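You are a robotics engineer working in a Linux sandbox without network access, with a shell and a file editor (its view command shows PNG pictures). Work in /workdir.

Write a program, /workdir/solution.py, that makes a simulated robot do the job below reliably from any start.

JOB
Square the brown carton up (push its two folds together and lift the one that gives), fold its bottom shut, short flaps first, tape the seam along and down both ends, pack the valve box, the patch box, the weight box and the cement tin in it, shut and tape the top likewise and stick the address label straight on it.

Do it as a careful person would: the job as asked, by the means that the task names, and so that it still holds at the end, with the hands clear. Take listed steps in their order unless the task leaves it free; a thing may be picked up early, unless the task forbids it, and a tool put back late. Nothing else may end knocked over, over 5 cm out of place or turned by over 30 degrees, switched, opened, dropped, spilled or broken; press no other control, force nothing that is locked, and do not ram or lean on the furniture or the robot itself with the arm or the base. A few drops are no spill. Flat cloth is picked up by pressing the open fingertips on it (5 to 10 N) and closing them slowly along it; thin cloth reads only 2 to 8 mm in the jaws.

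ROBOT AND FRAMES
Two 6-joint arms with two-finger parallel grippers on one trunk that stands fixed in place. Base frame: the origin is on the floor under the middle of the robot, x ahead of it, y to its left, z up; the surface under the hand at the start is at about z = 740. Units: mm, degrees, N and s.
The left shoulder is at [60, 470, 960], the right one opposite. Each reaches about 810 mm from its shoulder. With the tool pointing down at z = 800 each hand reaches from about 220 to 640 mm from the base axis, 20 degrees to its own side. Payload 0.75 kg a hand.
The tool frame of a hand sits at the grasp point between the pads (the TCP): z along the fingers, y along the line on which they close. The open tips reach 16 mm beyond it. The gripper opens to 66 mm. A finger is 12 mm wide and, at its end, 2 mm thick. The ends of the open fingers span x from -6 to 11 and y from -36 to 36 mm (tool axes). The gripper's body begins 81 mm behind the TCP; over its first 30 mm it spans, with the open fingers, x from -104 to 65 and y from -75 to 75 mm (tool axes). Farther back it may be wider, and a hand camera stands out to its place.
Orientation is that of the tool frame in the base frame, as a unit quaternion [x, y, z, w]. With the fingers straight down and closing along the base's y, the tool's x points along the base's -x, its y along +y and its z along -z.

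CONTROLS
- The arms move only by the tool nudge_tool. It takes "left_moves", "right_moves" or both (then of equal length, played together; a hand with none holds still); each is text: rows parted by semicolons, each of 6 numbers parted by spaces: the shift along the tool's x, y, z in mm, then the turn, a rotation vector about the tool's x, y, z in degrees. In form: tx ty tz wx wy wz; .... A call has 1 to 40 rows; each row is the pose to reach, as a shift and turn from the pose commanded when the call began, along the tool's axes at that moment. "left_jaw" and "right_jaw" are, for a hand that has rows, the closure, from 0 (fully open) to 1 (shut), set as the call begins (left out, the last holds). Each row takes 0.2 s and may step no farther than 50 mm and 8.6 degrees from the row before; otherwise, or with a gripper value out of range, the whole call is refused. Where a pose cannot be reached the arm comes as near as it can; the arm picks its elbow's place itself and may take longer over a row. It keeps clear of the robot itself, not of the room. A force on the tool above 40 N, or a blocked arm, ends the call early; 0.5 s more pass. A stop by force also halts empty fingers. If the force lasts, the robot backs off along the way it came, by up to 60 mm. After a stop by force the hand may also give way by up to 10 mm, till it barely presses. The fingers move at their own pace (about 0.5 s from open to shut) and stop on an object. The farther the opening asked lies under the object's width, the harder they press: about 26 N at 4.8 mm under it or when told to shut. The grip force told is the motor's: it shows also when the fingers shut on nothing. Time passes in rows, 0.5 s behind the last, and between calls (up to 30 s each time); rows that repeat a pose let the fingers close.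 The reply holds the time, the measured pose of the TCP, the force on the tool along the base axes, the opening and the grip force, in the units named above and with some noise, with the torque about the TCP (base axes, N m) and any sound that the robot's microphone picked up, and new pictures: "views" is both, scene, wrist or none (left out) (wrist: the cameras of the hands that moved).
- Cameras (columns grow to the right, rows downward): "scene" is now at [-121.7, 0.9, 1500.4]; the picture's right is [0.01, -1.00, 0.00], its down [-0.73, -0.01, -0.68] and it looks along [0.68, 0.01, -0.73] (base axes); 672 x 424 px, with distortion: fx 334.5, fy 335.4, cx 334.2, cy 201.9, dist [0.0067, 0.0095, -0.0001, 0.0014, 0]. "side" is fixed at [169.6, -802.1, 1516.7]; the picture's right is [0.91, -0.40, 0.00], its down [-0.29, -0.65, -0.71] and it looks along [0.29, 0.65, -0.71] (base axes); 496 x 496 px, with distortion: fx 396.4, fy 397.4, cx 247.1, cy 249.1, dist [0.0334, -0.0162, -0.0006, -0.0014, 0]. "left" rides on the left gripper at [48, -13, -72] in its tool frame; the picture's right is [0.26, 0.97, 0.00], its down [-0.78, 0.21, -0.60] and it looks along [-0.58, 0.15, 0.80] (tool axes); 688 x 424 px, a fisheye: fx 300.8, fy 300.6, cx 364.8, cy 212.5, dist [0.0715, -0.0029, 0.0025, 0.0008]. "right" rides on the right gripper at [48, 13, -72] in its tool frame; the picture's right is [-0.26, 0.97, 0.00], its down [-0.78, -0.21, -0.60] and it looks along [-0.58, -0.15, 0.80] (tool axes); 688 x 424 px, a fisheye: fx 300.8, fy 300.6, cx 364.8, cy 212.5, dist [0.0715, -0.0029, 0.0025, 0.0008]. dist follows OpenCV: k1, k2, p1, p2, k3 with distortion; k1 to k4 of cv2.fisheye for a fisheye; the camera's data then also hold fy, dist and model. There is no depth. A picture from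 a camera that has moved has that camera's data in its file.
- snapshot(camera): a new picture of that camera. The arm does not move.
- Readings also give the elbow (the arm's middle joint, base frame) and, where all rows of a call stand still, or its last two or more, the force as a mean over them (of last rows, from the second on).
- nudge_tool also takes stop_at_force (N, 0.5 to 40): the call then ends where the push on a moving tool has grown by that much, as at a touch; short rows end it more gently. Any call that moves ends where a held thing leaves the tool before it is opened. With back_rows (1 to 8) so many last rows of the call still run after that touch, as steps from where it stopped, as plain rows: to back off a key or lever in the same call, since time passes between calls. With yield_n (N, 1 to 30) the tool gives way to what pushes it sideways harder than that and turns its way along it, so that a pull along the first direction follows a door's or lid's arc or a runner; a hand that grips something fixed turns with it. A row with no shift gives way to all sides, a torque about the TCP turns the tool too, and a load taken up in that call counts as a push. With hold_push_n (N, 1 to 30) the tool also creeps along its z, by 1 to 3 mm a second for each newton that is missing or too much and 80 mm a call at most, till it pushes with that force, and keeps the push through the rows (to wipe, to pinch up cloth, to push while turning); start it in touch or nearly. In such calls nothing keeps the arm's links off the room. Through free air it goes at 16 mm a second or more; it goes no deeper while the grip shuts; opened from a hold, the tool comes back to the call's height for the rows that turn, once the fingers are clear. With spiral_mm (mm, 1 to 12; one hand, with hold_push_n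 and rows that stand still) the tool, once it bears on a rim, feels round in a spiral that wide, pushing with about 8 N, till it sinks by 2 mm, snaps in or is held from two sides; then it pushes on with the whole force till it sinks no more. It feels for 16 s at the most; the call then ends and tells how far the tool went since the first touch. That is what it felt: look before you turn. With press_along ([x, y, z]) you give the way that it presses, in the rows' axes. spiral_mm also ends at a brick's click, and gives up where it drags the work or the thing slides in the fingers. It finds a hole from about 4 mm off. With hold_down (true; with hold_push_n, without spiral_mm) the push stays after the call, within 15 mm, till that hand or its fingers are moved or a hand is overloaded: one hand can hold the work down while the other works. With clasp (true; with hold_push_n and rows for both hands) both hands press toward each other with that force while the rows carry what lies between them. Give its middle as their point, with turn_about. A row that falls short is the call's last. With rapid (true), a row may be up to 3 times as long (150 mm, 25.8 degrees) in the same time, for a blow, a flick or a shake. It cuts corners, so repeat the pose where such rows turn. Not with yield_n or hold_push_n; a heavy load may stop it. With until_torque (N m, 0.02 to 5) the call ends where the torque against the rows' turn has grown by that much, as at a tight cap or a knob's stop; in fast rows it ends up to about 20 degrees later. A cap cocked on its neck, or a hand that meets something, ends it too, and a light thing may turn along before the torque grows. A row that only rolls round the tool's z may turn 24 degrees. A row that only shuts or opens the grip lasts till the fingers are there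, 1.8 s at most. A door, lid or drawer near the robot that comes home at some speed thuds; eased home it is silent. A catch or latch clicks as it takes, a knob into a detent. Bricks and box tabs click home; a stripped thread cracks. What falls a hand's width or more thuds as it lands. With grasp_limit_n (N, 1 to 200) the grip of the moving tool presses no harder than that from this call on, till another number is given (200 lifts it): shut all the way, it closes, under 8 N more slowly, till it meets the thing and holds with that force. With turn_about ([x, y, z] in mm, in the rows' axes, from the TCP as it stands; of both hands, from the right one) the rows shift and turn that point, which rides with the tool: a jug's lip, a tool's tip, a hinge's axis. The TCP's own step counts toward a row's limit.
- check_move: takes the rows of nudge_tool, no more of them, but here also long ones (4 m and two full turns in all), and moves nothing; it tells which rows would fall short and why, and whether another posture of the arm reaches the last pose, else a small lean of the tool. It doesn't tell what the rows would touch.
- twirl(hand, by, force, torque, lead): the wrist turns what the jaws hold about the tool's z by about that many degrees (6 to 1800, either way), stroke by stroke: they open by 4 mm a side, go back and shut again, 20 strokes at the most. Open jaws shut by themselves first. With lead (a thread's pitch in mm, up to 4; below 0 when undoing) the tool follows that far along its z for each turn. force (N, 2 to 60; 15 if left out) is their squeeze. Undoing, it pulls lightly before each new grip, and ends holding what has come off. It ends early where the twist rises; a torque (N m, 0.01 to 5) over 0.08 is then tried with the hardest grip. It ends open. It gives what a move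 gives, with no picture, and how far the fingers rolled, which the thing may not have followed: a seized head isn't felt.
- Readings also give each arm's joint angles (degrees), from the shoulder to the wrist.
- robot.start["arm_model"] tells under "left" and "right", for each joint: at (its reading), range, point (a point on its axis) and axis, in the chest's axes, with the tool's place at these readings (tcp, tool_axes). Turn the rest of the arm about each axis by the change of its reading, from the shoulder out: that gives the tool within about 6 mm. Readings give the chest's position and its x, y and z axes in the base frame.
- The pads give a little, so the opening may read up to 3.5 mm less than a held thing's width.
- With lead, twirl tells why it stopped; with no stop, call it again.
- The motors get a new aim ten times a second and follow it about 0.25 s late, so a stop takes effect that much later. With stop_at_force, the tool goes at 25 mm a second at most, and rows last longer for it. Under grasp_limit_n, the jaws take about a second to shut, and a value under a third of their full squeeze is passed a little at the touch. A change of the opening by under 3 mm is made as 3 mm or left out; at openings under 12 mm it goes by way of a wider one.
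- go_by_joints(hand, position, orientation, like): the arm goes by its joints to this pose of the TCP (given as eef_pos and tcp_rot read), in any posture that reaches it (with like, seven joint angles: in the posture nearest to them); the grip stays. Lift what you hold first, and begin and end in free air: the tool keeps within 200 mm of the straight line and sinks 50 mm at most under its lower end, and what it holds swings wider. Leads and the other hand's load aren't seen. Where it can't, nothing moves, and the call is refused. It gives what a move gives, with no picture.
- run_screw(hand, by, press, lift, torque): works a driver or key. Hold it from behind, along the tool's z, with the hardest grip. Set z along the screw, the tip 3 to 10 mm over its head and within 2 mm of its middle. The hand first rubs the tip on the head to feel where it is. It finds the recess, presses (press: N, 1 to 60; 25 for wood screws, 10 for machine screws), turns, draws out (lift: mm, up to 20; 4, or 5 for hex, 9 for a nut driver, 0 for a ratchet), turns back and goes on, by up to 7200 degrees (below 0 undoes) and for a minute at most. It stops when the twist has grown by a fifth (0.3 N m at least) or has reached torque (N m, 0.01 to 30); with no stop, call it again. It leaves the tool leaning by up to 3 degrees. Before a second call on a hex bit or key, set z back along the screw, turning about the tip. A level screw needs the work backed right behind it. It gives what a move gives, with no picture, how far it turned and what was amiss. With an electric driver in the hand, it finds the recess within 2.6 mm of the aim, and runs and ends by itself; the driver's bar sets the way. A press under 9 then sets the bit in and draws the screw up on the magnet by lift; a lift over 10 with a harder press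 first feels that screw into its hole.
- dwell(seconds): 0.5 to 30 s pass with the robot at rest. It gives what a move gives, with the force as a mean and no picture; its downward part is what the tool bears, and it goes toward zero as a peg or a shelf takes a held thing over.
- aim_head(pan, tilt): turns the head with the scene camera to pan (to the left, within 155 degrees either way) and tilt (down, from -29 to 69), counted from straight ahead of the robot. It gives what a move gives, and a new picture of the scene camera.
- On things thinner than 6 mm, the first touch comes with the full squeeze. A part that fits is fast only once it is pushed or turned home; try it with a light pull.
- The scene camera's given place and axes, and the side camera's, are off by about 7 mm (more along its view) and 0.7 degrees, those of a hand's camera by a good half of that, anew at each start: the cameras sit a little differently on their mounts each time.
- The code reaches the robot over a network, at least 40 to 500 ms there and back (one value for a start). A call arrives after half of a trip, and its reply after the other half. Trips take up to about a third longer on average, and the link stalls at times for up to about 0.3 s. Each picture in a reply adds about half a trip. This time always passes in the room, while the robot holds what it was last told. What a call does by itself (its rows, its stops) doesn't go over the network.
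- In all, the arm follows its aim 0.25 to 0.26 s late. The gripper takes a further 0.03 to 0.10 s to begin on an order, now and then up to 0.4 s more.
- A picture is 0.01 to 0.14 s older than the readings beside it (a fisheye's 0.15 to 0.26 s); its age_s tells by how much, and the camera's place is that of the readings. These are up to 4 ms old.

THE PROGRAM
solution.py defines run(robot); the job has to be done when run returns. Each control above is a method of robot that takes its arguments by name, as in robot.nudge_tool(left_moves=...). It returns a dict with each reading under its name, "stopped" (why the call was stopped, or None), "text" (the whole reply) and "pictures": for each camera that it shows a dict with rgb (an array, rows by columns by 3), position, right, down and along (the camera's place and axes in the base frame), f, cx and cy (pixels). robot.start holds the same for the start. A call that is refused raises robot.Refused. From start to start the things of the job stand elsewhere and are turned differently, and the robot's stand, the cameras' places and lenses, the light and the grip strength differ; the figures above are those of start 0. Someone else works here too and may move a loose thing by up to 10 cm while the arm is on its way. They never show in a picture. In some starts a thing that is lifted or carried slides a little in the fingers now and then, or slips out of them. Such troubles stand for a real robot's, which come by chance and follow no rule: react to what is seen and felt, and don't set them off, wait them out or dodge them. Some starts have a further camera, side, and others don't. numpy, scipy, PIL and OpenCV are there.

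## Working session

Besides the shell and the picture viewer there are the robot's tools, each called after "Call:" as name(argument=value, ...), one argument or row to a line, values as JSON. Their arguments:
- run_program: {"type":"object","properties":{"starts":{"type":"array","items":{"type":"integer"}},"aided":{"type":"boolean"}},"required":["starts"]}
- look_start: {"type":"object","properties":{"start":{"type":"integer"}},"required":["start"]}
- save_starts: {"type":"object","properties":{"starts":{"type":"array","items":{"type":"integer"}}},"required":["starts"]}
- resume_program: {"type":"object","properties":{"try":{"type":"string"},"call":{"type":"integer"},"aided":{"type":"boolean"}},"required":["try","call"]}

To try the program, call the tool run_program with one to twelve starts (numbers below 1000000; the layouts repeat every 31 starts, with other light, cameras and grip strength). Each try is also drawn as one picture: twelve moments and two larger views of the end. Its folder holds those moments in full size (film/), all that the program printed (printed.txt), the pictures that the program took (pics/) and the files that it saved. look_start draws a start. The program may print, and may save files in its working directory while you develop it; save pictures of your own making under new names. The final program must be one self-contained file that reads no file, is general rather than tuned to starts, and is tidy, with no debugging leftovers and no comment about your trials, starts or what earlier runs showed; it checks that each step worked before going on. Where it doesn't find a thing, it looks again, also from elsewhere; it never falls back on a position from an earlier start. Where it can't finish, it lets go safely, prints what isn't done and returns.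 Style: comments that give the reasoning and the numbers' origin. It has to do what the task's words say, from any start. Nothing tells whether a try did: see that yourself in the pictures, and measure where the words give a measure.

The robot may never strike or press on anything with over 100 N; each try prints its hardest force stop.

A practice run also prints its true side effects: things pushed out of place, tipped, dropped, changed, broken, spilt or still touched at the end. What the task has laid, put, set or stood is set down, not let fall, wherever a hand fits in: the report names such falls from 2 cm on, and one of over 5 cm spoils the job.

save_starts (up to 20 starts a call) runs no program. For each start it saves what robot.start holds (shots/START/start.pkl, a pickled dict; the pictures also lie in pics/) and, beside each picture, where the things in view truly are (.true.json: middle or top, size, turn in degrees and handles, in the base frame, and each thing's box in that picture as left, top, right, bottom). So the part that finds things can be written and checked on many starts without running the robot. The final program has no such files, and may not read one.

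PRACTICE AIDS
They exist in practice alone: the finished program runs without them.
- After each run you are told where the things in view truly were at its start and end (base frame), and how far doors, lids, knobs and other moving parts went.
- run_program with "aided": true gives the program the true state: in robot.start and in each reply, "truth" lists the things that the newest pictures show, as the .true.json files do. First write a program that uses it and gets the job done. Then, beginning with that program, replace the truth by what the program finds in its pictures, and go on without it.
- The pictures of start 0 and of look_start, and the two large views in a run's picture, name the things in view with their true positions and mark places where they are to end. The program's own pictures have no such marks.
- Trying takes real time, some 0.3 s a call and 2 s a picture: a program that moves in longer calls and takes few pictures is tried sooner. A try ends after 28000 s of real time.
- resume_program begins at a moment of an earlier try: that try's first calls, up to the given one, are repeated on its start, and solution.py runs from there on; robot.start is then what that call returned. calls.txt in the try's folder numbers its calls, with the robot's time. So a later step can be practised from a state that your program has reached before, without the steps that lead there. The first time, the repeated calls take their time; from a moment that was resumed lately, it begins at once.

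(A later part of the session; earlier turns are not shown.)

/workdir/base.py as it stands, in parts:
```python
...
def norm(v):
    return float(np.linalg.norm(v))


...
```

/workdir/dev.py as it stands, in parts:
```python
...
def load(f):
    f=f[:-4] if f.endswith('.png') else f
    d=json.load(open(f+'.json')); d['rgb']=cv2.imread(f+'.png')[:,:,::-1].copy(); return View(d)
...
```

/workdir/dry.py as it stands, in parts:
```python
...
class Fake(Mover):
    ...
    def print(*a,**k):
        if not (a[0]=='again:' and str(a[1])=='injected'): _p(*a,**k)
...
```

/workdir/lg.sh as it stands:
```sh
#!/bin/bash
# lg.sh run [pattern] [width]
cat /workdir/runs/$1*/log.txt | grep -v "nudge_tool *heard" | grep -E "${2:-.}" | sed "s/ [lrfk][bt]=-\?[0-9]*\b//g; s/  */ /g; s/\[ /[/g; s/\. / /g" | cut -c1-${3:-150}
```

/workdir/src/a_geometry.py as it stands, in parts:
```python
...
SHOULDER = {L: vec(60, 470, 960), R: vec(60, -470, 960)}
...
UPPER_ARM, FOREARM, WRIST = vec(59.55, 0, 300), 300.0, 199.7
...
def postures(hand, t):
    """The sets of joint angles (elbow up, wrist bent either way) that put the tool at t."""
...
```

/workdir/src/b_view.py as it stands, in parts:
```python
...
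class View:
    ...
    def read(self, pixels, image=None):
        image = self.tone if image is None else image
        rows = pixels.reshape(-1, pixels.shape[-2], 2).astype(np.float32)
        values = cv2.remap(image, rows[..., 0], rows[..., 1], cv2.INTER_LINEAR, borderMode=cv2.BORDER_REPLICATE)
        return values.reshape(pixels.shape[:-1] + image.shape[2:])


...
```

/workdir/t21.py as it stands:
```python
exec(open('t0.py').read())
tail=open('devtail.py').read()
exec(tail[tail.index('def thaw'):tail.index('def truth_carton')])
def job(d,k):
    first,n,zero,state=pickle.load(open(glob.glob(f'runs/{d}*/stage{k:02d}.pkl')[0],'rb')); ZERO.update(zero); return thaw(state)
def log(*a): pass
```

Call:
run_program(
  starts=[3,6,7,9,10,11],
  aided=true,
)

```text
start 3: the program ran to its end; ended at 104 s after 57 calls; force stops 0; side effects: none; picture: runs/112_start3/film.png
truly, at the start (base frame, mm): brown carton middle [413.0, -130.0, 742.0], turned -80.0 degrees; valve box middle [333.0, 50.0, 761.0], turned -160.0 degrees; brown carton inside top [369.0, -138.0, 828.0], turned -80.0 degrees; patch box middle [353.0, 274.0, 756.0], turned -58.0 degrees; weight box middle [472.0, 72.0, 757.0], turned -147.0 degrees; cement tin middle [344.0, 153.0, 766.0], turned 13.0 degrees; address label middle [579.0, 173.0, 815.0], turned -105.0 degrees; brown carton left bottom flap middle [318.0, -112.0, 749.0], turned to 0.0 degrees (shut 90.0, open 0.0); brown carton front bottom flap middle [321.0, -147.0, 742.0], turned to 0.0 degrees (shut 90.0, open 0.0); brown carton back bottom flap middle [352.0, -314.0, 752.0], turned to 0.0 degrees (shut 90.0, open 0.0); brown carton left wall middle [407.0, -95.0, 749.0], turned to 2.0 degrees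 (shut 90.0, open 0.0); brown carton back wall middle [444.0, -297.0, 752.0], turned to 178.0 degrees (shut 90.0, open 0.0); brown carton left top flap middle [495.0, -79.0, 749.0], turned to 0.0 degrees (shut 90.0, open 0.0); brown carton front top flap middle [505.0, -113.0, 742.0], turned to 0.0 degrees (shut 90.0, open 0.0); brown carton back top flap middle [536.0, -280.0, 752.0], turned to 0.0 degrees (shut 90.0, open 0.0)
truly, at the end (base frame, mm): brown carton middle [413.0, -130.0, 742.0], turned -80.0 degrees; valve box middle [333.0, 50.0, 761.0], turned -160.0 degrees; brown carton inside top [369.0, -138.0, 828.0], turned -80.0 degrees; patch box middle [353.0, 274.0, 756.0], turned -58.0 degrees; weight box middle [472.0, 72.0, 757.0], turned -147.0 degrees; cement tin middle [344.0, 153.0, 766.0], turned 13.0 degrees; address label middle [579.0, 173.0, 815.0], turned -105.0 degrees; spare tape roll middle [470.0, 350.0, 764.0], turned -90.0 degrees
truly, parts that move: brown carton left bottom flap turns from 90 (shut) to 0 (open) degrees: 0 at the start, 0 to 0 on the way, 0 at the end; brown carton front bottom flap turns from 90 (shut) to 0 (open) degrees: 0 at the start, 0 to 0 on the way, 0 at the end; brown carton back bottom flap turns from 90 (shut) to 0 (open) degrees: 0 at the start, 0 to 0 on the way, 0 at the end; brown carton left wall turns from 90 (shut) to 0 (open) degrees: 2 at the start, 2 to 2 on the way, 2 at the end; brown carton back wall turns from 90 (shut) to 0 (open) degrees: 178 at the start, 178 to 178 on the way, 178 at the end; brown carton left top flap turns from 90 (shut) to 0 (open) degrees: 0 at the start, 0 to 0 on the way, 0 at the end; brown carton front top flap turns from 90 (shut) to 0 (open) degrees: 0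 at the start, 0 to 0 on the way, 0 at the end; brown carton back top flap turns from 90 (shut) to 0 (open) degrees: 0 at the start, 0 to 0 on the way, 0 at the end
again: no room to square the carton up [('make_room', 1820), ('plan', 1693)]
again: no room to square the carton up [('make_room', 1820), ('plan', 1693)]
again: no room to square the carton up [('make_room', 1820), ('plan', 1693)]
FAILED 2 make room Trouble('no room to square the carton up')

start 6: the program ran to its end; ended at 111 s after 66 calls; force stops 0; side effects: none; picture: runs/112_start6/film.png
truly, at the start (base frame, mm): brown carton middle [427.0, -146.0, 742.0], turned -83.0 degrees; valve box middle [343.0, 106.0, 761.0], turned -166.0 degrees; brown carton inside top [383.0, -151.0, 828.0], turned -83.0 degrees; patch box middle [340.0, 272.0, 756.0], turned -163.0 degrees; weight box middle [475.0, 225.0, 757.0], turned -70.0 degrees; cement tin middle [481.0, 62.0, 766.0], turned -106.0 degrees; address label middle [588.0, 80.0, 815.0], turned -115.0 degrees; brown carton left wall middle [423.0, -111.0, 749.0], turned to 2.0 degrees (shut 90.0, open 0.0); brown carton left bottom flap middle [334.0, -122.0, 749.0], turned to 0.0 degrees (shut 90.0, open 0.0); brown carton front bottom flap middle [334.0, -157.0, 742.0], turned to 0.0 degrees (shut 90.0, open 0.0); brown carton left top flap middle [512.0, -101.0, 749.0], turned to 0.0 degrees (shut 90.0, open 0.0); brown carton front top flap middle [520.0, -136.0, 742.0], turned to 0.0 degrees (shut 90.0, open 0.0); brown carton back wall middle [446.0, -315.0, 752.0], turned to 178.0 degrees (shut 90.0, open 0.0); brown carton back bottom flap middle [353.0, -326.0, 752.0], turned to 0.0 degrees (shut 90.0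, open 0.0); brown carton back top flap middle [539.0, -304.0, 752.0], turned to 0.0 degrees (shut 90.0, open 0.0); label feeder middle [611.0, 68.0, 777.0], turned -115.0 degrees
truly, at the end (base frame, mm): valve box middle [343.0, 106.0, 761.0], turned -166.0 degrees; brown carton inside top [383.0, -151.0, 828.0], turned -83.0 degrees; patch box middle [340.0, 272.0, 756.0], turned -163.0 degrees; weight box middle [475.0, 225.0, 757.0], turned -70.0 degrees; cement tin middle [481.0, 62.0, 766.0], turned -106.0 degrees; address label middle [588.0, 80.0, 815.0], turned -115.0 degrees; spare tape roll middle [470.0, 350.0, 764.0], turned -90.0 degrees
truly, parts that move: brown carton left wall turns from 90 (shut) to 0 (open) degrees: 2 at the start, 2 to 2 on the way, 2 at the end; brown carton left bottom flap turns from 90 (shut) to 0 (open) degrees: 0 at the start, 0 to 0 on the way, 0 at the end; brown carton front bottom flap turns from 90 (shut) to 0 (open) degrees: 0 at the start, 0 to 0 on the way, 0 at the end; brown carton left top flap turns from 90 (shut) to 0 (open) degrees: 0 at the start, 0 to 0 on the way, 0 at the end; brown carton front top flap turns from 90 (shut) to 0 (open) degrees: 0 at the start, 0 to 0 on the way, 0 at the end; brown carton back wall turns from 90 (shut) to 0 (open) degrees: 178 at the start, 178 to 178 on the way, 178 at the end; brown carton back bottom flap turns from 90 (shut) to 0 (open) degrees: 0 at the start, 0 to 0 on the way, 0 at the end; brown carton back top flap turns from 90 (shut) to 0 (open) degrees: 0 at the start, 0 to 0 on the way, 0 at the end
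again: no room to square the carton up [('make_room', 1820), ('plan', 1693)]
again: no room to square the carton up [('make_room', 1820), ('plan', 1693)]
again: no room to square the carton up [('make_room', 1820), ('plan', 1693)]
FAILED 2 make room Trouble('no room to square the carton up')

start 7: the program ran to its end; ended at 1280 s after 588 calls; force stops 0; side effects: none; picture: runs/112_start7/film.png
truly, at the start (base frame, mm): brown carton middle [415.0, -142.0, 742.0], turned -58.0 degrees; valve box middle [355.0, 113.0, 761.0], turned 5.0 degrees; brown carton inside top [377.0, -166.0, 828.0], turned -58.0 degrees; patch box middle [330.0, 277.0, 756.0], turned 165.0 degrees; weight box middle [483.0, 198.0, 757.0], turned -177.0 degrees; cement tin middle [462.0, 103.0, 766.0], turned -95.0 degrees; address label middle [577.0, 112.0, 815.0], turned -98.0 degrees; brown carton left bottom flap middle [320.0, -160.0, 749.0], turned to 0.0 degrees (shut 90.0, open 0.0); brown carton left wall middle [396.0, -113.0, 749.0], turned to 2.0 degrees (shut 90.0, open 0.0); brown carton front bottom flap middle [335.0, -192.0, 742.0], turned to 0.0 degrees (shut 90.0, open 0.0); brown carton left top flap middle [473.0, -65.0, 749.0], turned to 0.0 degrees (shut 90.0, open 0.0); brown carton front top flap middle [495.0, -93.0, 742.0], turned to 0.0 degrees (shut 90.0, open 0.0); brown carton back bottom flap middle [424.0, -336.0, 752.0], turned to 0.0 degrees (shut 90.0, open 0.0); brown carton back wall middle [504.0, -287.0, 752.0], turned to 178.0 degrees (shut 90.0, open 0.0); brown carton back top flap middle [584.0, -238.0, 752.0], turned to 0.0 degrees (shut 90.0, open 0.0); spare tape roll middle [470.0, 350.0, 764.0], turned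 -90.0 degrees
truly, at the end (base frame, mm): brown carton middle [464.0, -124.0, 792.0], turned -52.0 degrees; valve box middle [461.0, -194.0, 768.0], turned -54.0 degrees; brown carton inside top [396.0, -177.0, 748.0], turned -52.0 degrees; patch box middle [405.0, -128.0, 763.0], turned 127.0 degrees; address label middle [429.0, -156.0, 845.0], turned -142.0 degrees; brown carton right top flap middle [445.0, -241.0, 839.0], turned to 90.0 degrees (shut 90.0, open 0.0); brown carton back top flap middle [363.0, -207.0, 843.0], turned to 90.1 degrees (shut 90.0, open 0.0); brown carton front top flap middle [430.0, -151.0, 843.0], turned to 90.3 degrees (shut 90.0, open 0.0); brown carton right wall middle [472.0, -275.0, 792.0], turned to 88.7 degrees (shut 90.0, open 0.0)
truly, parts that move: brown carton left bottom flap turns from 90 (shut) to 0 (open) degrees: 0 at the start, 0 to 110.2 on the way, 89.7 at the end; brown carton left wall turns from 90 (shut) to 0 (open) degrees: 2 at the start, 2 to 133 on the way, 88.7 at the end; brown carton front bottom flap turns from 90 (shut) to 0 (open) degrees: 0 at the start, 0 to 90.3 on the way, 90 at the end; brown carton left top flap turns from 90 (shut) to 0 (open) degrees: 0 at the start, 0 to 117.4 on the way, 90 at the end; brown carton front top flap turns from 90 (shut) to 0 (open) degrees: 0 at the start, -0.8 to 90.3 on the way, 90.3 at the end; brown carton back bottom flap turns from 90 (shut) to 0 (open) degrees: 0 at the start, 0 to 90.3 on the way, 90 at the end; brown carton back wall turns from 90 (shut) to 0 (open) degrees: 178 at the start, 47 to 178 on the way, 91.3 at the end; brown carton back top flap turns from 90 (shut) to 0 (open) degrees: 0 at the start, -0.1 to 90.3 on the way, 90.1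 at the end
reached step 21

start 9: the program ran to its end; ended at 1303 s after 634 calls; force stops 0; side effects: none; picture: runs/112_start9/film.png
truly, at the start (base frame, mm): valve box middle [310.0, -60.0, 761.0], turned 78.0 degrees; brown carton inside top [485.0, -234.0, 828.0], turned -84.0 degrees; patch box middle [429.0, 111.0, 756.0], turned -107.0 degrees; weight box middle [335.0, 157.0, 757.0], turned 112.0 degrees; cement tin middle [447.0, -13.0, 766.0], turned -66.0 degrees; address label middle [557.0, 59.0, 815.0], turned -108.0 degrees; brown carton left bottom flap middle [436.0, -204.0, 749.0], turned to 0.0 degrees (shut 90.0, open 0.0); brown carton front bottom flap middle [436.0, -239.0, 742.0], turned to 0.0 degrees (shut 90.0, open 0.0); brown carton back bottom flap middle [453.0, -408.0, 752.0], turned to 0.0 degrees (shut 90.0, open 0.0); brown carton left wall middle [525.0, -194.0, 749.0], turned to 2.0 degrees (shut 90.0, open 0.0); brown carton back wall middle [547.0, -398.0, 752.0], turned to 178.0 degrees (shut 90.0, open 0.0); brown carton right wall middle [550.0, -433.0, 745.0], turned to 2.0 degrees (shut 90.0, open 0.0); brown carton left top flap middle [615.0, -185.0, 749.0], turned to 0.0 degrees (shut 90.0, open 0.0); brown carton front top flap middle [622.0, -219.0, 742.0], turned to 0.0 degrees (shut 90.0, open 0.0); brown carton back top flap middle [640.0, -388.0, 752.0], turned to 0.0 degrees (shut 90.0, open 0.0); spare tape roll middle [470.0, 250.0, 764.0], turned -90.0 degrees
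truly, at the end (base frame, mm): brown carton middle [477.0, -135.0, 792.0], turned -55.0 degrees; valve box middle [472.0, -208.0, 768.0], turned 122.0 degrees; brown carton inside top [407.0, -185.0, 748.0], turned -55.0 degrees; weight box middle [360.0, -175.0, 764.0], turned 125.0 degrees; cement tin middle [410.0, -254.0, 773.0], turned -31.0 degrees; address label middle [448.0, -166.0, 845.0], turned -145.0 degrees; brown carton right top flap middle [452.0, -252.0, 839.0], turned to 90.0 degrees (shut 90.0, open 0.0); brown carton back top flap middle [373.0, -214.0, 843.0], turned to 90.2 degrees (shut 90.0, open 0.0); brown carton front top flap middle [442.0, -160.0, 843.0], turned to 90.3 degrees (shut 90.0, open 0.0); brown carton right wall middle [478.0, -287.0, 792.0], turned to 88.5 degrees (shut 90.0, open 0.0); brown carton left top flap middle [363.0, -122.0, 839.0], turned to 90.0 degrees (shut 90.0, open 0.0)
truly, parts that move: brown carton left bottom flap turns from 90 (shut) to 0 (open) degrees: 0 at the start, 0 to 115.4 on the way, 89.7 at the end; brown carton front bottom flap turns from 90 (shut) to 0 (open) degrees: 0 at the start, 0 to 90.3 on the way, 90 at the end; brown carton back bottom flap turns from 90 (shut) to 0 (open) degrees: 0 at the start, -0.6 to 90.3 on the way, 90 at the end; brown carton left wall turns from 90 (shut) to 0 (open) degrees: 2 at the start, 2 to 134.1 on the way, 88.5 at the end; brown carton back wall turns from 90 (shut) to 0 (open) degrees: 178 at the start, 45.9 to 178 on the way, 91.5 at the end; brown carton right wall turns from 90 (shut) to 0 (open) degrees: 2 at the start, 2 to 134.1 on the way, 88.5 at the end; brown carton left top flap turns from 90 (shut) to 0 (open) degrees: 0 at the start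, 0 to 115.8 on the way, 90 at the end; brown carton front top flap turns from 90 (shut) to 0 (open) degrees: 0 at the start, -0.8 to 90.3 on the way, 90.3 at the end
reached step 21

start 10: the program ran to its end; ended at 606 s after 316 calls; force stops 5, the hardest at 40 N; side effects: depot gun is still touched; picture: runs/112_start10/film.png
truly, at the start (base frame, mm): brown carton middle [490.0, -65.0, 742.0], turned -90.0 degrees; valve box middle [385.0, 150.0, 761.0], turned -4.0 degrees; brown carton inside top [445.0, -65.0, 828.0], turned -90.0 degrees; patch box middle [337.0, 284.0, 756.0], turned 94.0 degrees; weight box middle [511.0, 264.0, 757.0], turned -48.0 degrees; cement tin middle [504.0, 172.0, 766.0], turned -24.0 degrees; address label middle [605.0, 180.0, 815.0], turned -90.0 degrees; brown carton front bottom flap middle [396.0, -65.0, 742.0], turned to 0.0 degrees (shut 90.0, open 0.0); brown carton left bottom flap middle [400.0, -30.0, 749.0], turned to 0.0 degrees (shut 90.0, open 0.0); brown carton back bottom flap middle [396.0, -235.0, 752.0], turned to 0.0 degrees (shut 90.0, open 0.0); brown carton right bottom flap middle [400.0, -270.0, 745.0], turned to -0.0 degrees (shut 90.0, open 0.0); brown carton left wall middle [490.0, -30.0, 749.0], turned to 2.0 degrees (shut 90.0, open 0.0); brown carton back wall middle [490.0, -235.0, 752.0], turned to 178.0 degrees (shut 90.0, open 0.0); brown carton right wall middle [490.0, -270.0, 745.0], turned to 2.0 degrees (shut 90.0, open 0.0); brown carton front top flap middle [584.0, -65.0, 742.0], turned to 0.0 degrees (shut 90.0, open 0.0); brown carton left top flap middle [580.0, -30.0, 749.0], turned to 0.0 degrees (shut 90.0, open 0.0)
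truly, at the end (base frame, mm): brown carton middle [313.0, -214.0, 876.0], turned -52.0 degrees; valve box middle [381.0, 390.0, 761.0], turned 1.0 degrees; brown carton inside top [381.0, -161.0, 921.0], turned -52.0 degrees; patch box middle [337.0, 284.0, 756.0], turned 94.0 degrees; weight box middle [511.0, 264.0, 757.0], turned -48.0 degrees; cement tin middle [504.0, 172.0, 766.0], turned -24.0 degrees; address label middle [605.0, 180.0, 815.0], turned -90.0 degrees; red tape gun middle [150.0, 55.0, 991.0], turned -47.0 degrees; brown carton left wall middle [306.0, -63.0, 876.0], turned to 91.1 degrees (shut 90.0, open 0.0); brown carton left bottom flap middle [333.0, -97.0, 923.0], turned to 90.0 degrees (shut 90.0, open 0.0); brown carton left top flap middle [306.0, -63.0, 787.0], turned to 0.0 degrees (shut 90.0, open 0.0); brown carton front bottom flap middle [347.0, -188.0, 927.0], turned to 90.2 degrees (shut 90.0, open 0.0); brown carton back bottom flap middle [414.0, -132.0, 927.0], turned to 90.3 degrees (shut 90.0, open 0.0); brown carton back wall middle [448.0, -105.0, 876.0], turned to 88.9 degrees (shut 90.0, open 0.0); brown carton front top flap middle [314.0, -213.0, 783.0], turned to 1.9 degrees (shut 90.0, open 0.0); brown carton back top flap middle [448.0, -106.0, 783.0], turned to 0.9 degrees (shut 90.0, open 0.0)
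truly, parts that move: brown carton front bottom flap turns from 90 (shut) to 0 (open) degrees: 0 at the start, 0 to 90.3 on the way, 90.2 at the end; brown carton left bottom flap turns from 90 (shut) to 0 (open) degrees: 0 at the start, 0 to 110 on the way, 90 at the end; brown carton back bottom flap turns from 90 (shut) to 0 (open) degrees: 0 at the start, -0.7 to 90.3 on the way, 90.3 at the end; brown carton right bottom flap turns from 90 (shut) to 0 (open) degrees: -0 at the start, -0.1 to 119.2 on the way, 90 at the end; brown carton left wall turns from 90 (shut) to 0 (open) degrees: 2 at the start, 2 to 135 on the way, 91.1 at the end; brown carton back wall turns from 90 (shut) to 0 (open) degrees: 178 at the start, 45 to 178 on the way, 88.9 at the end; brown carton right wall turns from 90 (shut) to 0 (open) degrees: 2 at the start, 2 to 135 on the way, 91.1 at the end; brown carton front top flap turns from 90 (shut) to 0 (open) degrees: 0 at the start, -1.7 to 2.5 on the way, 1.9 at the end
again: a move was stopped in row 2 (right hand): the force on the tool passed its limit at 40 N (the readings are from after the stop); the commanded pose is now the measured one [('lay_tape', 2326), ('tape_wall', 2263), ('roll', 2218)]
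again: a move was stopped in row 3 (right hand): the force on the tool passed its limit at 40 N (the readings are from after the stop); the commanded pose is now the measured one [('lay_tape', 2304), ('put_gun_back', 2200), ('travel', 1213)]
again: a move was stopped in row 3 (right hand): the force on the tool passed its limit at 40 N (the readings are from after the stop); the commanded pose is now the measured one [('lay_tape', 2304), ('put_gun_back', 2200), ('travel', 1213)]
FAILED 7 tape the bottom Trouble('a move was stopped in row 3 (right hand): the force on the tool passed its limit at 40 N (the readings are from after the stop); the commanded pose is now the measured one')

start 11: the program ran to its end; ended at 1458 s after 648 calls; force stops 0; side effects: none; picture: runs/112_start11/film.png
truly, at the start (base frame, mm): brown carton middle [440.0, -215.0, 742.0], turned -90.0 degrees; valve box middle [335.0, 0.0, 761.0], turned -4.0 degrees; brown carton inside top [395.0, -215.0, 828.0], turned -90.0 degrees; patch box middle [365.0, 148.0, 756.0], turned 102.0 degrees; weight box middle [491.0, 142.0, 757.0], turned 89.0 degrees; cement tin middle [418.0, -26.0, 766.0], turned 93.0 degrees; address label middle [555.0, 30.0, 815.0], turned -90.0 degrees; brown carton left bottom flap middle [350.0, -180.0, 749.0], turned to 0.0 degrees (shut 90.0, open 0.0); brown carton front bottom flap middle [346.0, -215.0, 742.0], turned to 0.0 degrees (shut 90.0, open 0.0); brown carton left wall middle [440.0, -180.0, 749.0], turned to 2.0 degrees (shut 90.0, open 0.0); label feeder middle [581.0, 30.0, 777.0], turned -90.0 degrees; spare tape roll middle [470.0, 250.0, 764.0], turned -90.0 degrees; brown carton back bottom flap middle [346.0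, -385.0, 752.0], turned to 0.0 degrees (shut 90.0, open 0.0); brown carton left top flap middle [530.0, -180.0, 749.0], turned to 0.0 degrees (shut 90.0, open 0.0); brown carton back wall middle [440.0, -385.0, 752.0], turned to 178.0 degrees (shut 90.0, open 0.0); brown carton front top flap middle [534.0, -215.0, 742.0], turned to 0.0 degrees (shut 90.0, open 0.0)
truly, at the end (base frame, mm): brown carton middle [456.0, -147.0, 792.0], turned -54.0 degrees; valve box middle [447.0, -217.0, 768.0], turned -55.0 degrees; brown carton inside top [385.0, -198.0, 748.0], turned -54.0 degrees; patch box middle [405.0, -142.0, 763.0], turned 127.0 degrees; weight box middle [336.0, -190.0, 764.0], turned -52.0 degrees; cement tin middle [381.0, -263.0, 773.0], turned 91.0 degrees; address label middle [427.0, -177.0, 845.0], turned -143.0 degrees; brown carton right top flap middle [432.0, -264.0, 839.0], turned to 90.0 degrees (shut 90.0, open 0.0); brown carton back top flap middle [353.0, -227.0, 843.0], turned to 90.1 degrees (shut 90.0, open 0.0); brown carton front top flap middle [421.0, -172.0, 843.0], turned to 90.3 degrees (shut 90.0, open 0.0); brown carton right wall middle [459.0, -298.0, 792.0], turned to 88.4 degrees (shut 90.0, open 0.0); brown carton left top flap middle [341.0, -136.0, 839.0], turned to 90.0 degrees (shut 90.0, open 0.0)
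truly, parts that move: brown carton left bottom flap turns from 90 (shut) to 0 (open) degrees: 0 at the start, 0 to 112.1 on the way, 89.7 at the end; brown carton front bottom flap turns from 90 (shut) to 0 (open) degrees: 0 at the start, 0 to 90.3 on the way, 90 at the end; brown carton left wall turns from 90 (shut) to 0 (open) degrees: 2 at the start, 2 to 134.3 on the way, 88.4 at the end; brown carton back bottom flap turns from 90 (shut) to 0 (open) degrees: 0 at the start, -1.2 to 90.3 on the way, 90 at the end; brown carton left top flap turns from 90 (shut) to 0 (open) degrees: 0 at the start, 0 to 112 on the way, 90 at the end; brown carton back wall turns from 90 (shut) to 0 (open) degrees: 178 at the start, 45.7 to 178 on the way, 91.6 at the end; brown carton front top flap turns from 90 (shut) to 0 (open) degrees: 0 at the start, -1.4 to 90.3 on the way, 90.3 at the end; brown carton right bottom flap turns from 90 (shut) to 0 (open) degrees: -0 at the start, -0 to 120.9 on the way, 89.7 at the end
again: the patch box isn't in the jaws [('pack', 2453), ('take', 1796)]
reached step 21
```

```bash
cd /workdir; ./lg.sh 112_start3 . 200 | head -14; ./lg.sh 112_start6 . 200 | head -14; ./lg.sh 112_start10 "^#(2[6-9][0-9]|3[0-9][0-9]) " 190 | tail -50
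```

```text
#34 === done 0 calibrate cpu 39 t None
#34 [-0 -0.3 0.2 1 -0.9 -0.6 -1.5 2.2 5.4 0 -0.2 -0.2 -0.6 -0.1 -0.2 0.5 1.9 3.1 2.3 -0.5 1.1 -0.2 -0.1 -0.1 -11.8 -4.6 0.3 0 -0.4 -0.2]
#37 flat [396.5 -15.5 10.1] 0.69 no carton in truth
#38 label [581.2 168.9] -14.4
#40 valve box (85, 48, 42) [335.3 46.2] 20 ('err', array([2.3, -3.8]), 0, 0)
#42 patch box (80, 52, 32) [358.9 271.6] -54 ('err', array([5.9, -2.4]), 4, 0)
#44 weight box (70, 45, 34) [476 66.8] 33 ('err', array([4 , -5.2]), 0, 0)
#46 cement tin (50, 50, 52) [350.2 150.6] 8 ('err', array([6.2, -2.4]), -5, 0)
#48 gun [627.5 -575.5 769 ] 2 1.0
#48 === done 1 find the things cpu 1 t None
#48 PRINT again: no room to square the carton up [('make_room', 1820), ('plan', 1693)]
#50 PRINT again: no room to square the carton up [('make_room', 1820), ('plan', 1693)]
#52 PRINT again: no room to square the carton up [('make_room', 1820), ('plan', 1693)]
#52 FAILED 2 make room Trouble('no room to square the carton up') [('attempt', 1573), ('make_room', 1820), ('plan', 1693)]
#34 === done 0 calibrate cpu 38 t None
#34 [-0.5 -0.1 -0.1 -1 1.5 3.3 -1.2 1.2 3.3 0.2 -0.1 -0.1 1.2 0 -0.3 -1.1 -2.1 -1.8 5 0.4 -1 -0.2 -0.1 -0.1 -0.3 -3.3 -1.8 0.1 -0.8 -0.5]
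#37 flat [420.1 -18.6 7.2] 0.73 no carton in truth
#38 label [594.5 91.2] -24.0
#40 valve box (85, 48, 42) [348.6 114.6] 10 ('err', array([5.6, 8.6]), -4, 0)
#45 patch box (80, 52, 32) [338.8 277.7] 18 ('err', array([-1.2, 5.7]), 1, 0)
#47 weight box (70, 45, 34) [486.7 237.3] 110 ('err', array([11.7, 12.3]), 0, 0)
#55 cement tin (50, 50, 52) [483.3 72.7] -18 ('err', array([2.3, 10.7]), 88, 0)
#57 gun [599.1 -585.5 769 ] -2 1.0
#57 === done 1 find the things cpu 1 t None
#57 PRINT again: no room to square the carton up [('make_room', 1820), ('plan', 1693)]
#59 PRINT again: no room to square the carton up [('make_room', 1820), ('plan', 1693)]
#61 PRINT again: no room to square the carton up [('make_room', 1820), ('plan', 1693)]
#61 FAILED 2 make room Trouble('no room to square the carton up') [('attempt', 1573), ('make_room', 1820), ('plan', 1693)]
#260 [-125 -18.8 153 ] lag [-3.8 -9.5 -5.2] at [0.5 -136 -27.5] 21.8
#261 [-127.5 0.2 153 ] lag [-3.6 -7.4 -8 ] at [-0.8 -136.1 -10.9] 21.8 rip
#262 [-113 35 90.] lag [0.4 -0.2 -8.6] at [-3.8 -110 27.1] 21.8
#265 held [50.8 -1.4 -193.9 -8.5 -0.6] 0.69 w 21.8 roller [-1.8 -117.3 32.3]
#265 held [50.8 -1.4 -193.9 -8.5 -0.6] 0.69 w 21.8 roller [-1.8 -117.3 32.3]
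#265 held [50.8 -1.4 -193.9 -8.5 -0.6] 0.69 w 21.8 roller [-1.8 -117.3 32.3]
#266 [-113 14 90.] lag [-1.3 -0.1 -2 ] at [-1.4 -113.1 12 ] 21.8
#267 [-113 12 90.] lag [-1.3 -0.1 0 ] at [-1.4 -113.1 12 ] 21.8
#268 [-113 10 90.] lag [-1.5 -0.1 0.8] at [-1.9 -113 10.8] 21.8
#269 [-113 8 90.] lag [-1.1 -0.5 0.8] at [-1.2 -113.4 8.9] 21.8
#270 [-113 6 90.] lag [-1.2 -0.3 3.1] at [-0.2 -113.1 9.1] 21.8
#271 [-113 4 90.] lag [-1.6 -0.1 4.7] at [0.1 -113.2 8.6] 21.8 rip
#272 [-113 0 90.] lag [-2.1 -0.7 8.8] at [1.8 -114.1 8.6] 21.8
#273 [-95 0 90.] lag [-2.8 0 8.6] at [1.6 -95.4 8.4] 21.8 rip
#274 [-35 0 90.] lag [-2.1 -0.9 9 ] at [3.2 -36.3 8.8] 21.8 rip rip
#279 [35 0 90.] lag [-1.5 -1.8 9 ] at [3.2 34.7 9.1] 21.8 rip rip
#280 [110 0 90.] lag [-0.8 -1.1 9.8] at [4.5 110.9 10 ] 21.8 rip rip
#281 [146 20 55.] lag [-3.3 2.1 -5.3] at [-7 150.7 13.6] 21.8
#282 [148 -3 5 11.] lag [-3 1 -7.1] at [-4.3 149.8 -13.5] 21.8
#285 held [49.8 -0.7 -195.5 -7.7 0.2] 0.81 w 21.8 roller [-3 148.3 -4.7]
#287 nudge_tool stopped in row 2 (right hand): the force on the tool passed its limit at 40 N (the reading [-2.6, 1.5, 1.8] [3.8, -22.5, -3.0]
#287 PRINT again: a move was stopped in row 2 (right hand): the force on the tool passed its limit at 40 N (the readings are from after the stop); the commanded pose is now the measured one 
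#289 seam hold [67 68.2 9.3]
#294 held [49.7 -0.9 -195.2 -7.9 0 ] 0.78 w 21.8 roller [-28.6 169 33.8]
#296 nudge_tool stopped in row 3 (right hand): the force on the tool passed its limit at 40 N (the reading [-3.0, 0.6, -0.7] [3.1, -13.5, -3.4]
#296 PRINT again: a move was stopped in row 3 (right hand): the force on the tool passed its limit at 40 N (the readings are from after the stop); the commanded pose is now the measured one 
#297 seam hold [87.8 95.8 158.6]
#301 held [49.7 -0.8 -195.6 -7.1 0.2] 0.84 w 21.8 roller [-35.2 166.2 33.4]
#303 nudge_tool stopped in row 3 (right hand): the force on the tool passed its limit at 40 N (the reading [0.9, -0.4, 1.1] [4.8, -21.6, -3.1]
#303 PRINT again: a move was stopped in row 3 (right hand): the force on the tool passed its limit at 40 N (the readings are from after the stop); the commanded pose is now the measured one 
#303 FAILED 7 tape the bottom Trouble('a move was stopped in row 3 (right hand): the force on the tool passed its limit at 40 N (the readings are from after the stop); the commanded pose is 
#304 seam hold [107.4 124.9 186 ]
#308 held [49.7 -1.1 -195.6 -7.9 0.2] 0.77 w 21.8 roller [-43.9 164 32.3]
#310 nudge_tool stopped in row 5 (right hand): the force on the tool passed its limit at 40 N (the reading [2.7, -2.5, 1.9] [2.2, -8.8, -5.4]
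#316 nudge_tool stopped in row 3 (right hand): the force on the tool passed its limit at 40 N (the reading [-0.1, -0.7, 1.2] [3.9, -16.0, -2.7]
```

```bash
cd /workdir; sed -n 1,120p src/a_geometry.py | grep -v "^$" | sed -n 75,120p; sed -n 120,235p src/a_geometry.py
```

```text
def between(a, b, mm=30, deg=6):
    """Poses after a up to b, in steps no longer than mm and deg."""
    d, r = gap(a, b)
    n = max(1, math.ceil(max(d / mm, r / deg) - 1e-6))
    return [blend(a, b, (k + 1) / n) for k in range(n)]


def chain(poses, mm=30, deg=6):
    return [poses[0]] + [t for a, b in zip(poses, poses[1:]) for t in between(a, b, mm, deg)]


def grid(*ranges):
    return np.array(list(itertools.product(*ranges)), float)


def block(xs, ys, zs):
    return grid(xs, ys, zs)


def ring(x, y, radius, heights, n=16):
    return np.array([(x + radius * cos(360 * k / n), y + radius * sin(360 * k / n), z) for z in heights for k in range(n)])


# ---------------------------------------------------------------- the arm
# Link lengths and joint ranges are those of robot.start["arm_model"]; the third of its seven joints is fixed.

SHOULDER = {L: vec(60, 470, 960), R: vec(60, -470, 960)}
MIRROR = {L: -1.0, R: 1.0}
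STAND_EDGE, STAND_TOP = 186.0, 835.0    # of the platform that both arms are bolted to
UPPER_ARM, FOREARM, WRIST = vec(59.55, 0, 300), 300.0, 199.7
Q_LO, Q_HI = vec(-175, -104, 2, -175, -105, -175), vec(175, 70, 178, 175, 126, 175)
# What each joint's reading lacks of its true angle; the calibration fills this in.
ZERO = {L: np.zeros(6), R: np.zeros(6)}


def links(hand, q):
    """Elbow, wrist and tool pose."""
    m = MIRROR[hand]
    r2 = rot(Z, m * q[0]) @ rot(Y, q[1])
    r3 = r2 @ rot(Y, q[2])
    elbow = SHOULDER[hand] + r2 @ UPPER_ARM
    wrist = elbow + r3[:, 2] * FOREARM
    r6 = r3 @ rot(Z, m * q[3]) @ rot(Y, q[4]) @ rot(Z, m * q[5])
    return elbow, wrist, pose(wrist + r6[:, 2] * WRIST, r6)


def fk(hand, q):
    return links(hand, q)[2]


def slack_of_joints(hand, q):
    """Degrees left to the nearest end of a joint's range. A nearly straight elbow counts as an end too."""
    return min(np.min(q - Q_LO - ZERO[hand]), np.min(Q_HI + ZERO[hand] - q), q[2] - 18)


def postures(hand, t):
    """The sets of joint angles (elbow up, wrist bent either way) that put the tool at t."""
    m = MIRROR[hand]
    w = t[:3, 3] - WRIST * t[:3, 2] - SHOULDER[hand]
    upper = norm(UPPER_ARM)
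    c = (w @ w - upper ** 2 - FOREARM ** 2) / (2 * upper * FOREARM)
    if abs(c) > 1:
        return []
    bend, knee = math.acos(c), math.atan2(UPPER_ARM[0], UPPER_ARM[2])
    q1 = math.degrees(math.atan2(w[1], w[0]))
    q2 = math.degrees(math.atan2(math.hypot(w[0], w[1]), w[2]) - knee
                      - math.atan2(FOREARM * math.sin(bend), upper + FOREARM * math.cos(bend)))
    q3 = math.degrees(bend + knee)
    r = (rot(Z, q1) @ rot(Y, q2 + q3)).T @ t[:3, :3]
    found = []
    for s in (1, -1):
        q5 = s * math.degrees(math.acos(min(1.0, max(-1.0, r[2, 2]))))
        q4 = math.degrees(math.atan2(s * r[1, 2], s * r[0, 2]))
        q6 = math.degrees(math.atan2(s * r[2, 1], -s * r[2, 0]))
        found.append(vec(m * q1, q2, q3, m * q4, q5, m * q6))
    return [q for q in found if slack_of_joints(hand, q) > -4]


def wrist_motor(hand, q):
    """The middle of the motor that stands out to one side of the wrist."""
    return at(fk(hand, np.r_[q[:5], 0]), (-50, 0, 45 - WRIST))


def slack_of_posture(hand, q):
    """Also counts a nearly straight wrist, where small turns of the tool swing the forearm's roll about, and the
    mm between the wrist's motor and the robot's own stand."""
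    x, _, z = wrist_motor(hand, q)
    return min(slack_of_joints(hand, q), abs(q[4]) - 6, max(x - STAND_EDGE, z - STAND_TOP) - 32)


def ik(hand, t, near):
    return min(postures(hand, t), key=lambda q: np.abs(q - near)[3:].sum(), default=None)


def follow(hand, poses, q):
    """Joint angles along the poses from q on, or None where the arm would have to jump."""
    path = []
    for t in poses:
        before, q = q, ik(hand, t, q)
        if q is None or np.abs(q - before).max() > 45:
            return None
        path.append(q)
    return path


def ways(hand, poses, bend=None):
    """(joint slack, first joint angles) for each posture that carries through all the poses. bend: the wrist's sign."""
    poses = chain(poses, 50, 8)
    paths = filter(None, (follow(hand, poses, q) for q in postures(hand, poses[0]) if bend is None or bend * q[4] > 0))
    return [(min(slack_of_posture(hand, q) for q in path), path[0]) for path in paths]


def ease(hand, poses, bend=None):
    """The joint slack of the best way through the poses; below 0, there is none."""
    return max((slack for slack, _ in ways(hand, poses, bend)), default=-99.0)
```

View /workdir/runs/112_start10/film.png

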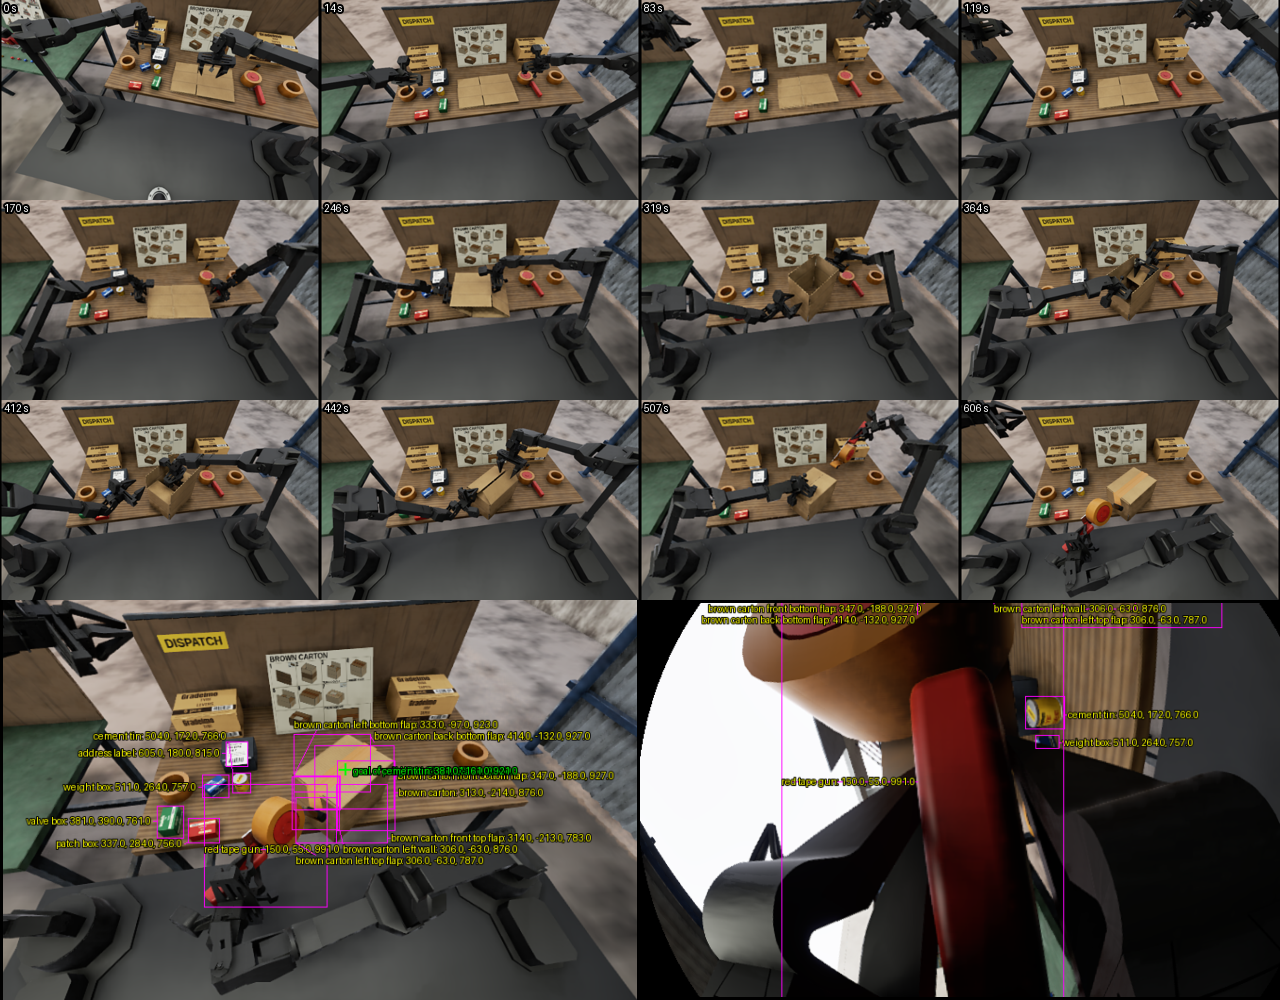

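```bash
cd /workdir; cat > t39.py <<'EOF'
exec(open('t21.py').read())
import re
np.set_printoptions(precision=1,suppress=True,linewidth=200)
for d in sorted(glob.glob('runs/112_*')+glob.glob('runs/106_*')+glob.glob('runs/10[489]_*')):
    L_=open(d+'/log.txt').read().split('\n')
    for i,l in enumerate(L_):
        m=re.match(r'#(\d+) held .* roller \[\s*(\S+)\s+(\S+)\s+(\S+?)\s*\]',l)
        if m and 140<float(m[3])<156:
            f=glob.glob(f'{d}/s{int(m[1]):03d}_right.pkl')
            if not f: continue
            t=pickle.load(open(f[0],'rb'))[2][R]
            q=[q for q in postures(R,t) if q[4]>0]
            print(d[5:],m[1],t[:3,3],q[0] if q else None, 'reach %.0f'%norm(t[:3,3]-WRIST*t[:3,2]-SHOULDER[R]))
EOF
python3 t39.py | awk '!s[$1 int($2/30)]++'; ./lg.sh 112_start10 "standing|far end|plan" 170
```

```text
104_start13 266 [158.7  60.2 991.8] [100.4  46.9  61.7 -76.9  97.9  28.1] reach 548
104_start13 546 [184.8  69.4 909.5] [ 97.5  56.2  60.2 -76.9  94.   36.8] reach 551
104_start13 651 [185.   65.1 909. ] [ 97.3  57.9  56.8 -75.6  97.2  34.9] reach 559
104_start17 252 [155.6  54.9 992.8] [100.9  44.6  65.8 -76.8  96.5  30.6] reach 539
104_start17 519 [182.2  60.2 909.5] [ 97.7  56.2  60.3 -75.6  96.4  36.9] reach 551
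104_start17 626 [186.7  64.5 906.6] [ 97.2  57.2  58.9 -76.   95.9  36.1] reach 554
104_start17 733 [188.2  61.8 907.7] [ 97.   56.9  59.  -75.4  96.3  36.5] reach 554
104_start2 263 [141.6  65.6 992.5] [102.1  48.1  59.5 -77.1  98.8  27.3] reach 553
104_start2 623 [189.2  59.6 910.7] [ 97.   55.9  61.  -76.4  95.9  34.3] reach 550
104_start4 259 [133.6  57.2 995.1] [102.9  47.6  59.3 -75.2 101.1  27.6] reach 553
104_start4 568 [175.   63.  908.8] [ 97.9  60.4  51.  -73.  101.4  32.2] reach 570
106_start0 284 [151.2  46.8 991.6] [101.5  42.7  69.1 -75.9  96.1  32.3] reach 530
106_start0 555 [204.8  85.2 906.9] [ 94.6  58.2  51.7 -71.3  91.5  23.4] reach 569
106_start1 231 [162.6  62.9 993.5] [100.2  45.   65.6 -78.6  94.5  30.7] reach 539
106_start22 295 [142.5  73.2 993.6] [101.8  50.6  54.6 -77.4  99.9  25.6] reach 563
106_start22 574 [201.2  81.4 905.9] [ 95.   58.1  52.4 -71.2  92.4  23. ] reach 567
106_start24 307 [130.5  66.6 995.1] [103.1  49.   56.7 -76.1 100.4  26.5] reach 559
106_start24 397 [131.5  64.8 994.8] [102.8  50.7  53.4 -75.6 102.9  24.7] reach 565
106_start24 495 [127.7  67.2 992.9] [103.2  50.8  53.5 -75.6 102.3  25. ] reach 565
106_start24 588 [136.7  87.  995.2] [101.9  56.3  42.7 -77.5 102.6  19.7] reach 583
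106_start24 699 [152.2  68.3 989.8] [100.7  50.8  54.5 -76.5 100.6  25.8] reach 563
106_start24 796 [148.9  91.9 989.8] [100.3  62.5  31.3 -78.1 105.5  15.5] reach 597
106_start5 320 [141.1  59.6 992.9] [102.3  47.2  61.2 -76.9  99.4  28.3] reach 549
106_start5 597 [182.2  69.7 907.7] [ 97.2  55.4  57.9 -71.2  93.3  25.3] reach 556
106_start8 252 [128.8  77.8 992.5] [103.4  48.4  59.  -78.2  96.3  27.4] reach 554
106_start8 328 [130.2  76.7 992.2] [103.3  46.7  61.6 -77.6  94.4  29.2] reach 548
106_start8 423 [130.7  74.2 992.1] [103.3  47.8  60.5 -78.4  96.4  28.3] reach 551
106_start8 519 [124.3  78.6 994.2] [103.8  48.9  57.5 -77.8  97.1  26.7] reach 557
106_start8 544 [ 118.1   39.9 1063.9] [105.6  34.7  69.5 -77.6  97.3  25.6] reach 529
108_start8 253 [118.4  87.6 970. ] [104.4  54.3  55.  -81.8  98.1  24.7] reach 562
108_start8 342 [114.3  84.8 969.3] [104.7  56.7  51.  -81.9 101.5  22.7] reach 570
108_start8 620 [186.7  90.3 880.4] [ 96.2  63.   46.6 -69.6  93.1  11.5] reach 577
109_start24 309 [135.7  70.3 966.5] [102.   50.4  55.8 -70.7  97.8   6.8] reach 561
112_start10 285 [166.1 100.4 973.5] [ 98.6  64.4  29.8 -77.1 102.8   3.4] reach 598
112_start11 247 [143.8  71.3 971.5] [101.8  49.   60.9 -76.   95.7  17.3] reach 550
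112_start11 582 [171.8  70.3 891.6] [ 98.6  59.2  56.7 -74.3  95.5  25. ] reach 559
112_start7 239 [149.1  72.7 970.3] [100.8  53.4  52.3 -74.7 100.4  14.1] reach 567
112_start7 519 [182.5  83.6 892. ] [ 97.2  63.   48.5 -74.4  96.2  20.1] reach 574
112_start9 286 [155.1  82.6 972.4] [100.2  53.6  51.5 -75.7  98.   14. ] reach 569
112_start9 568 [196.8  81.6 892.7] [ 95.7  61.5  50.5 -73.7  94.4  21.4] reach 571
#51 plan [420 -12.] -10 margin 16 front 305.0 490.0 [0.1 0 ] touch 6 13
#157 standing [384.9 -162 39.4 -8.6 2 -0.8 2.9 -2 ] 0.52 K [383.6 -161 876.1] yaw 39.6 l_z -0.00 h_z -1.00 th 82
#173 standing [388.9 -166.3 39.1 -1.5 0.6 -0.6 3.3 -2.9] 0.51 K [386 -164.3 876 ] yaw 39.3 l_z 0.00 h_z -1.00 th 89
#186 standing [387.4 -165 39.5 -2.2 62.4 74.3 1.9 -1 ] 0.57 K [386.5 -162.8 876.1] yaw 39.1 l_z -0.00 h_z -1.00 th 89
#228 standing [381.2 -162.3 38.1 0.1 92 86.4 92.1 89.9] 0.56 K [380.5 -159.5 876.2] yaw 37.7 l_z 0.00 h_z -1.00 th 91
#232 far end [1.5 -0.5 -0.6 -1.3] 0.39
```

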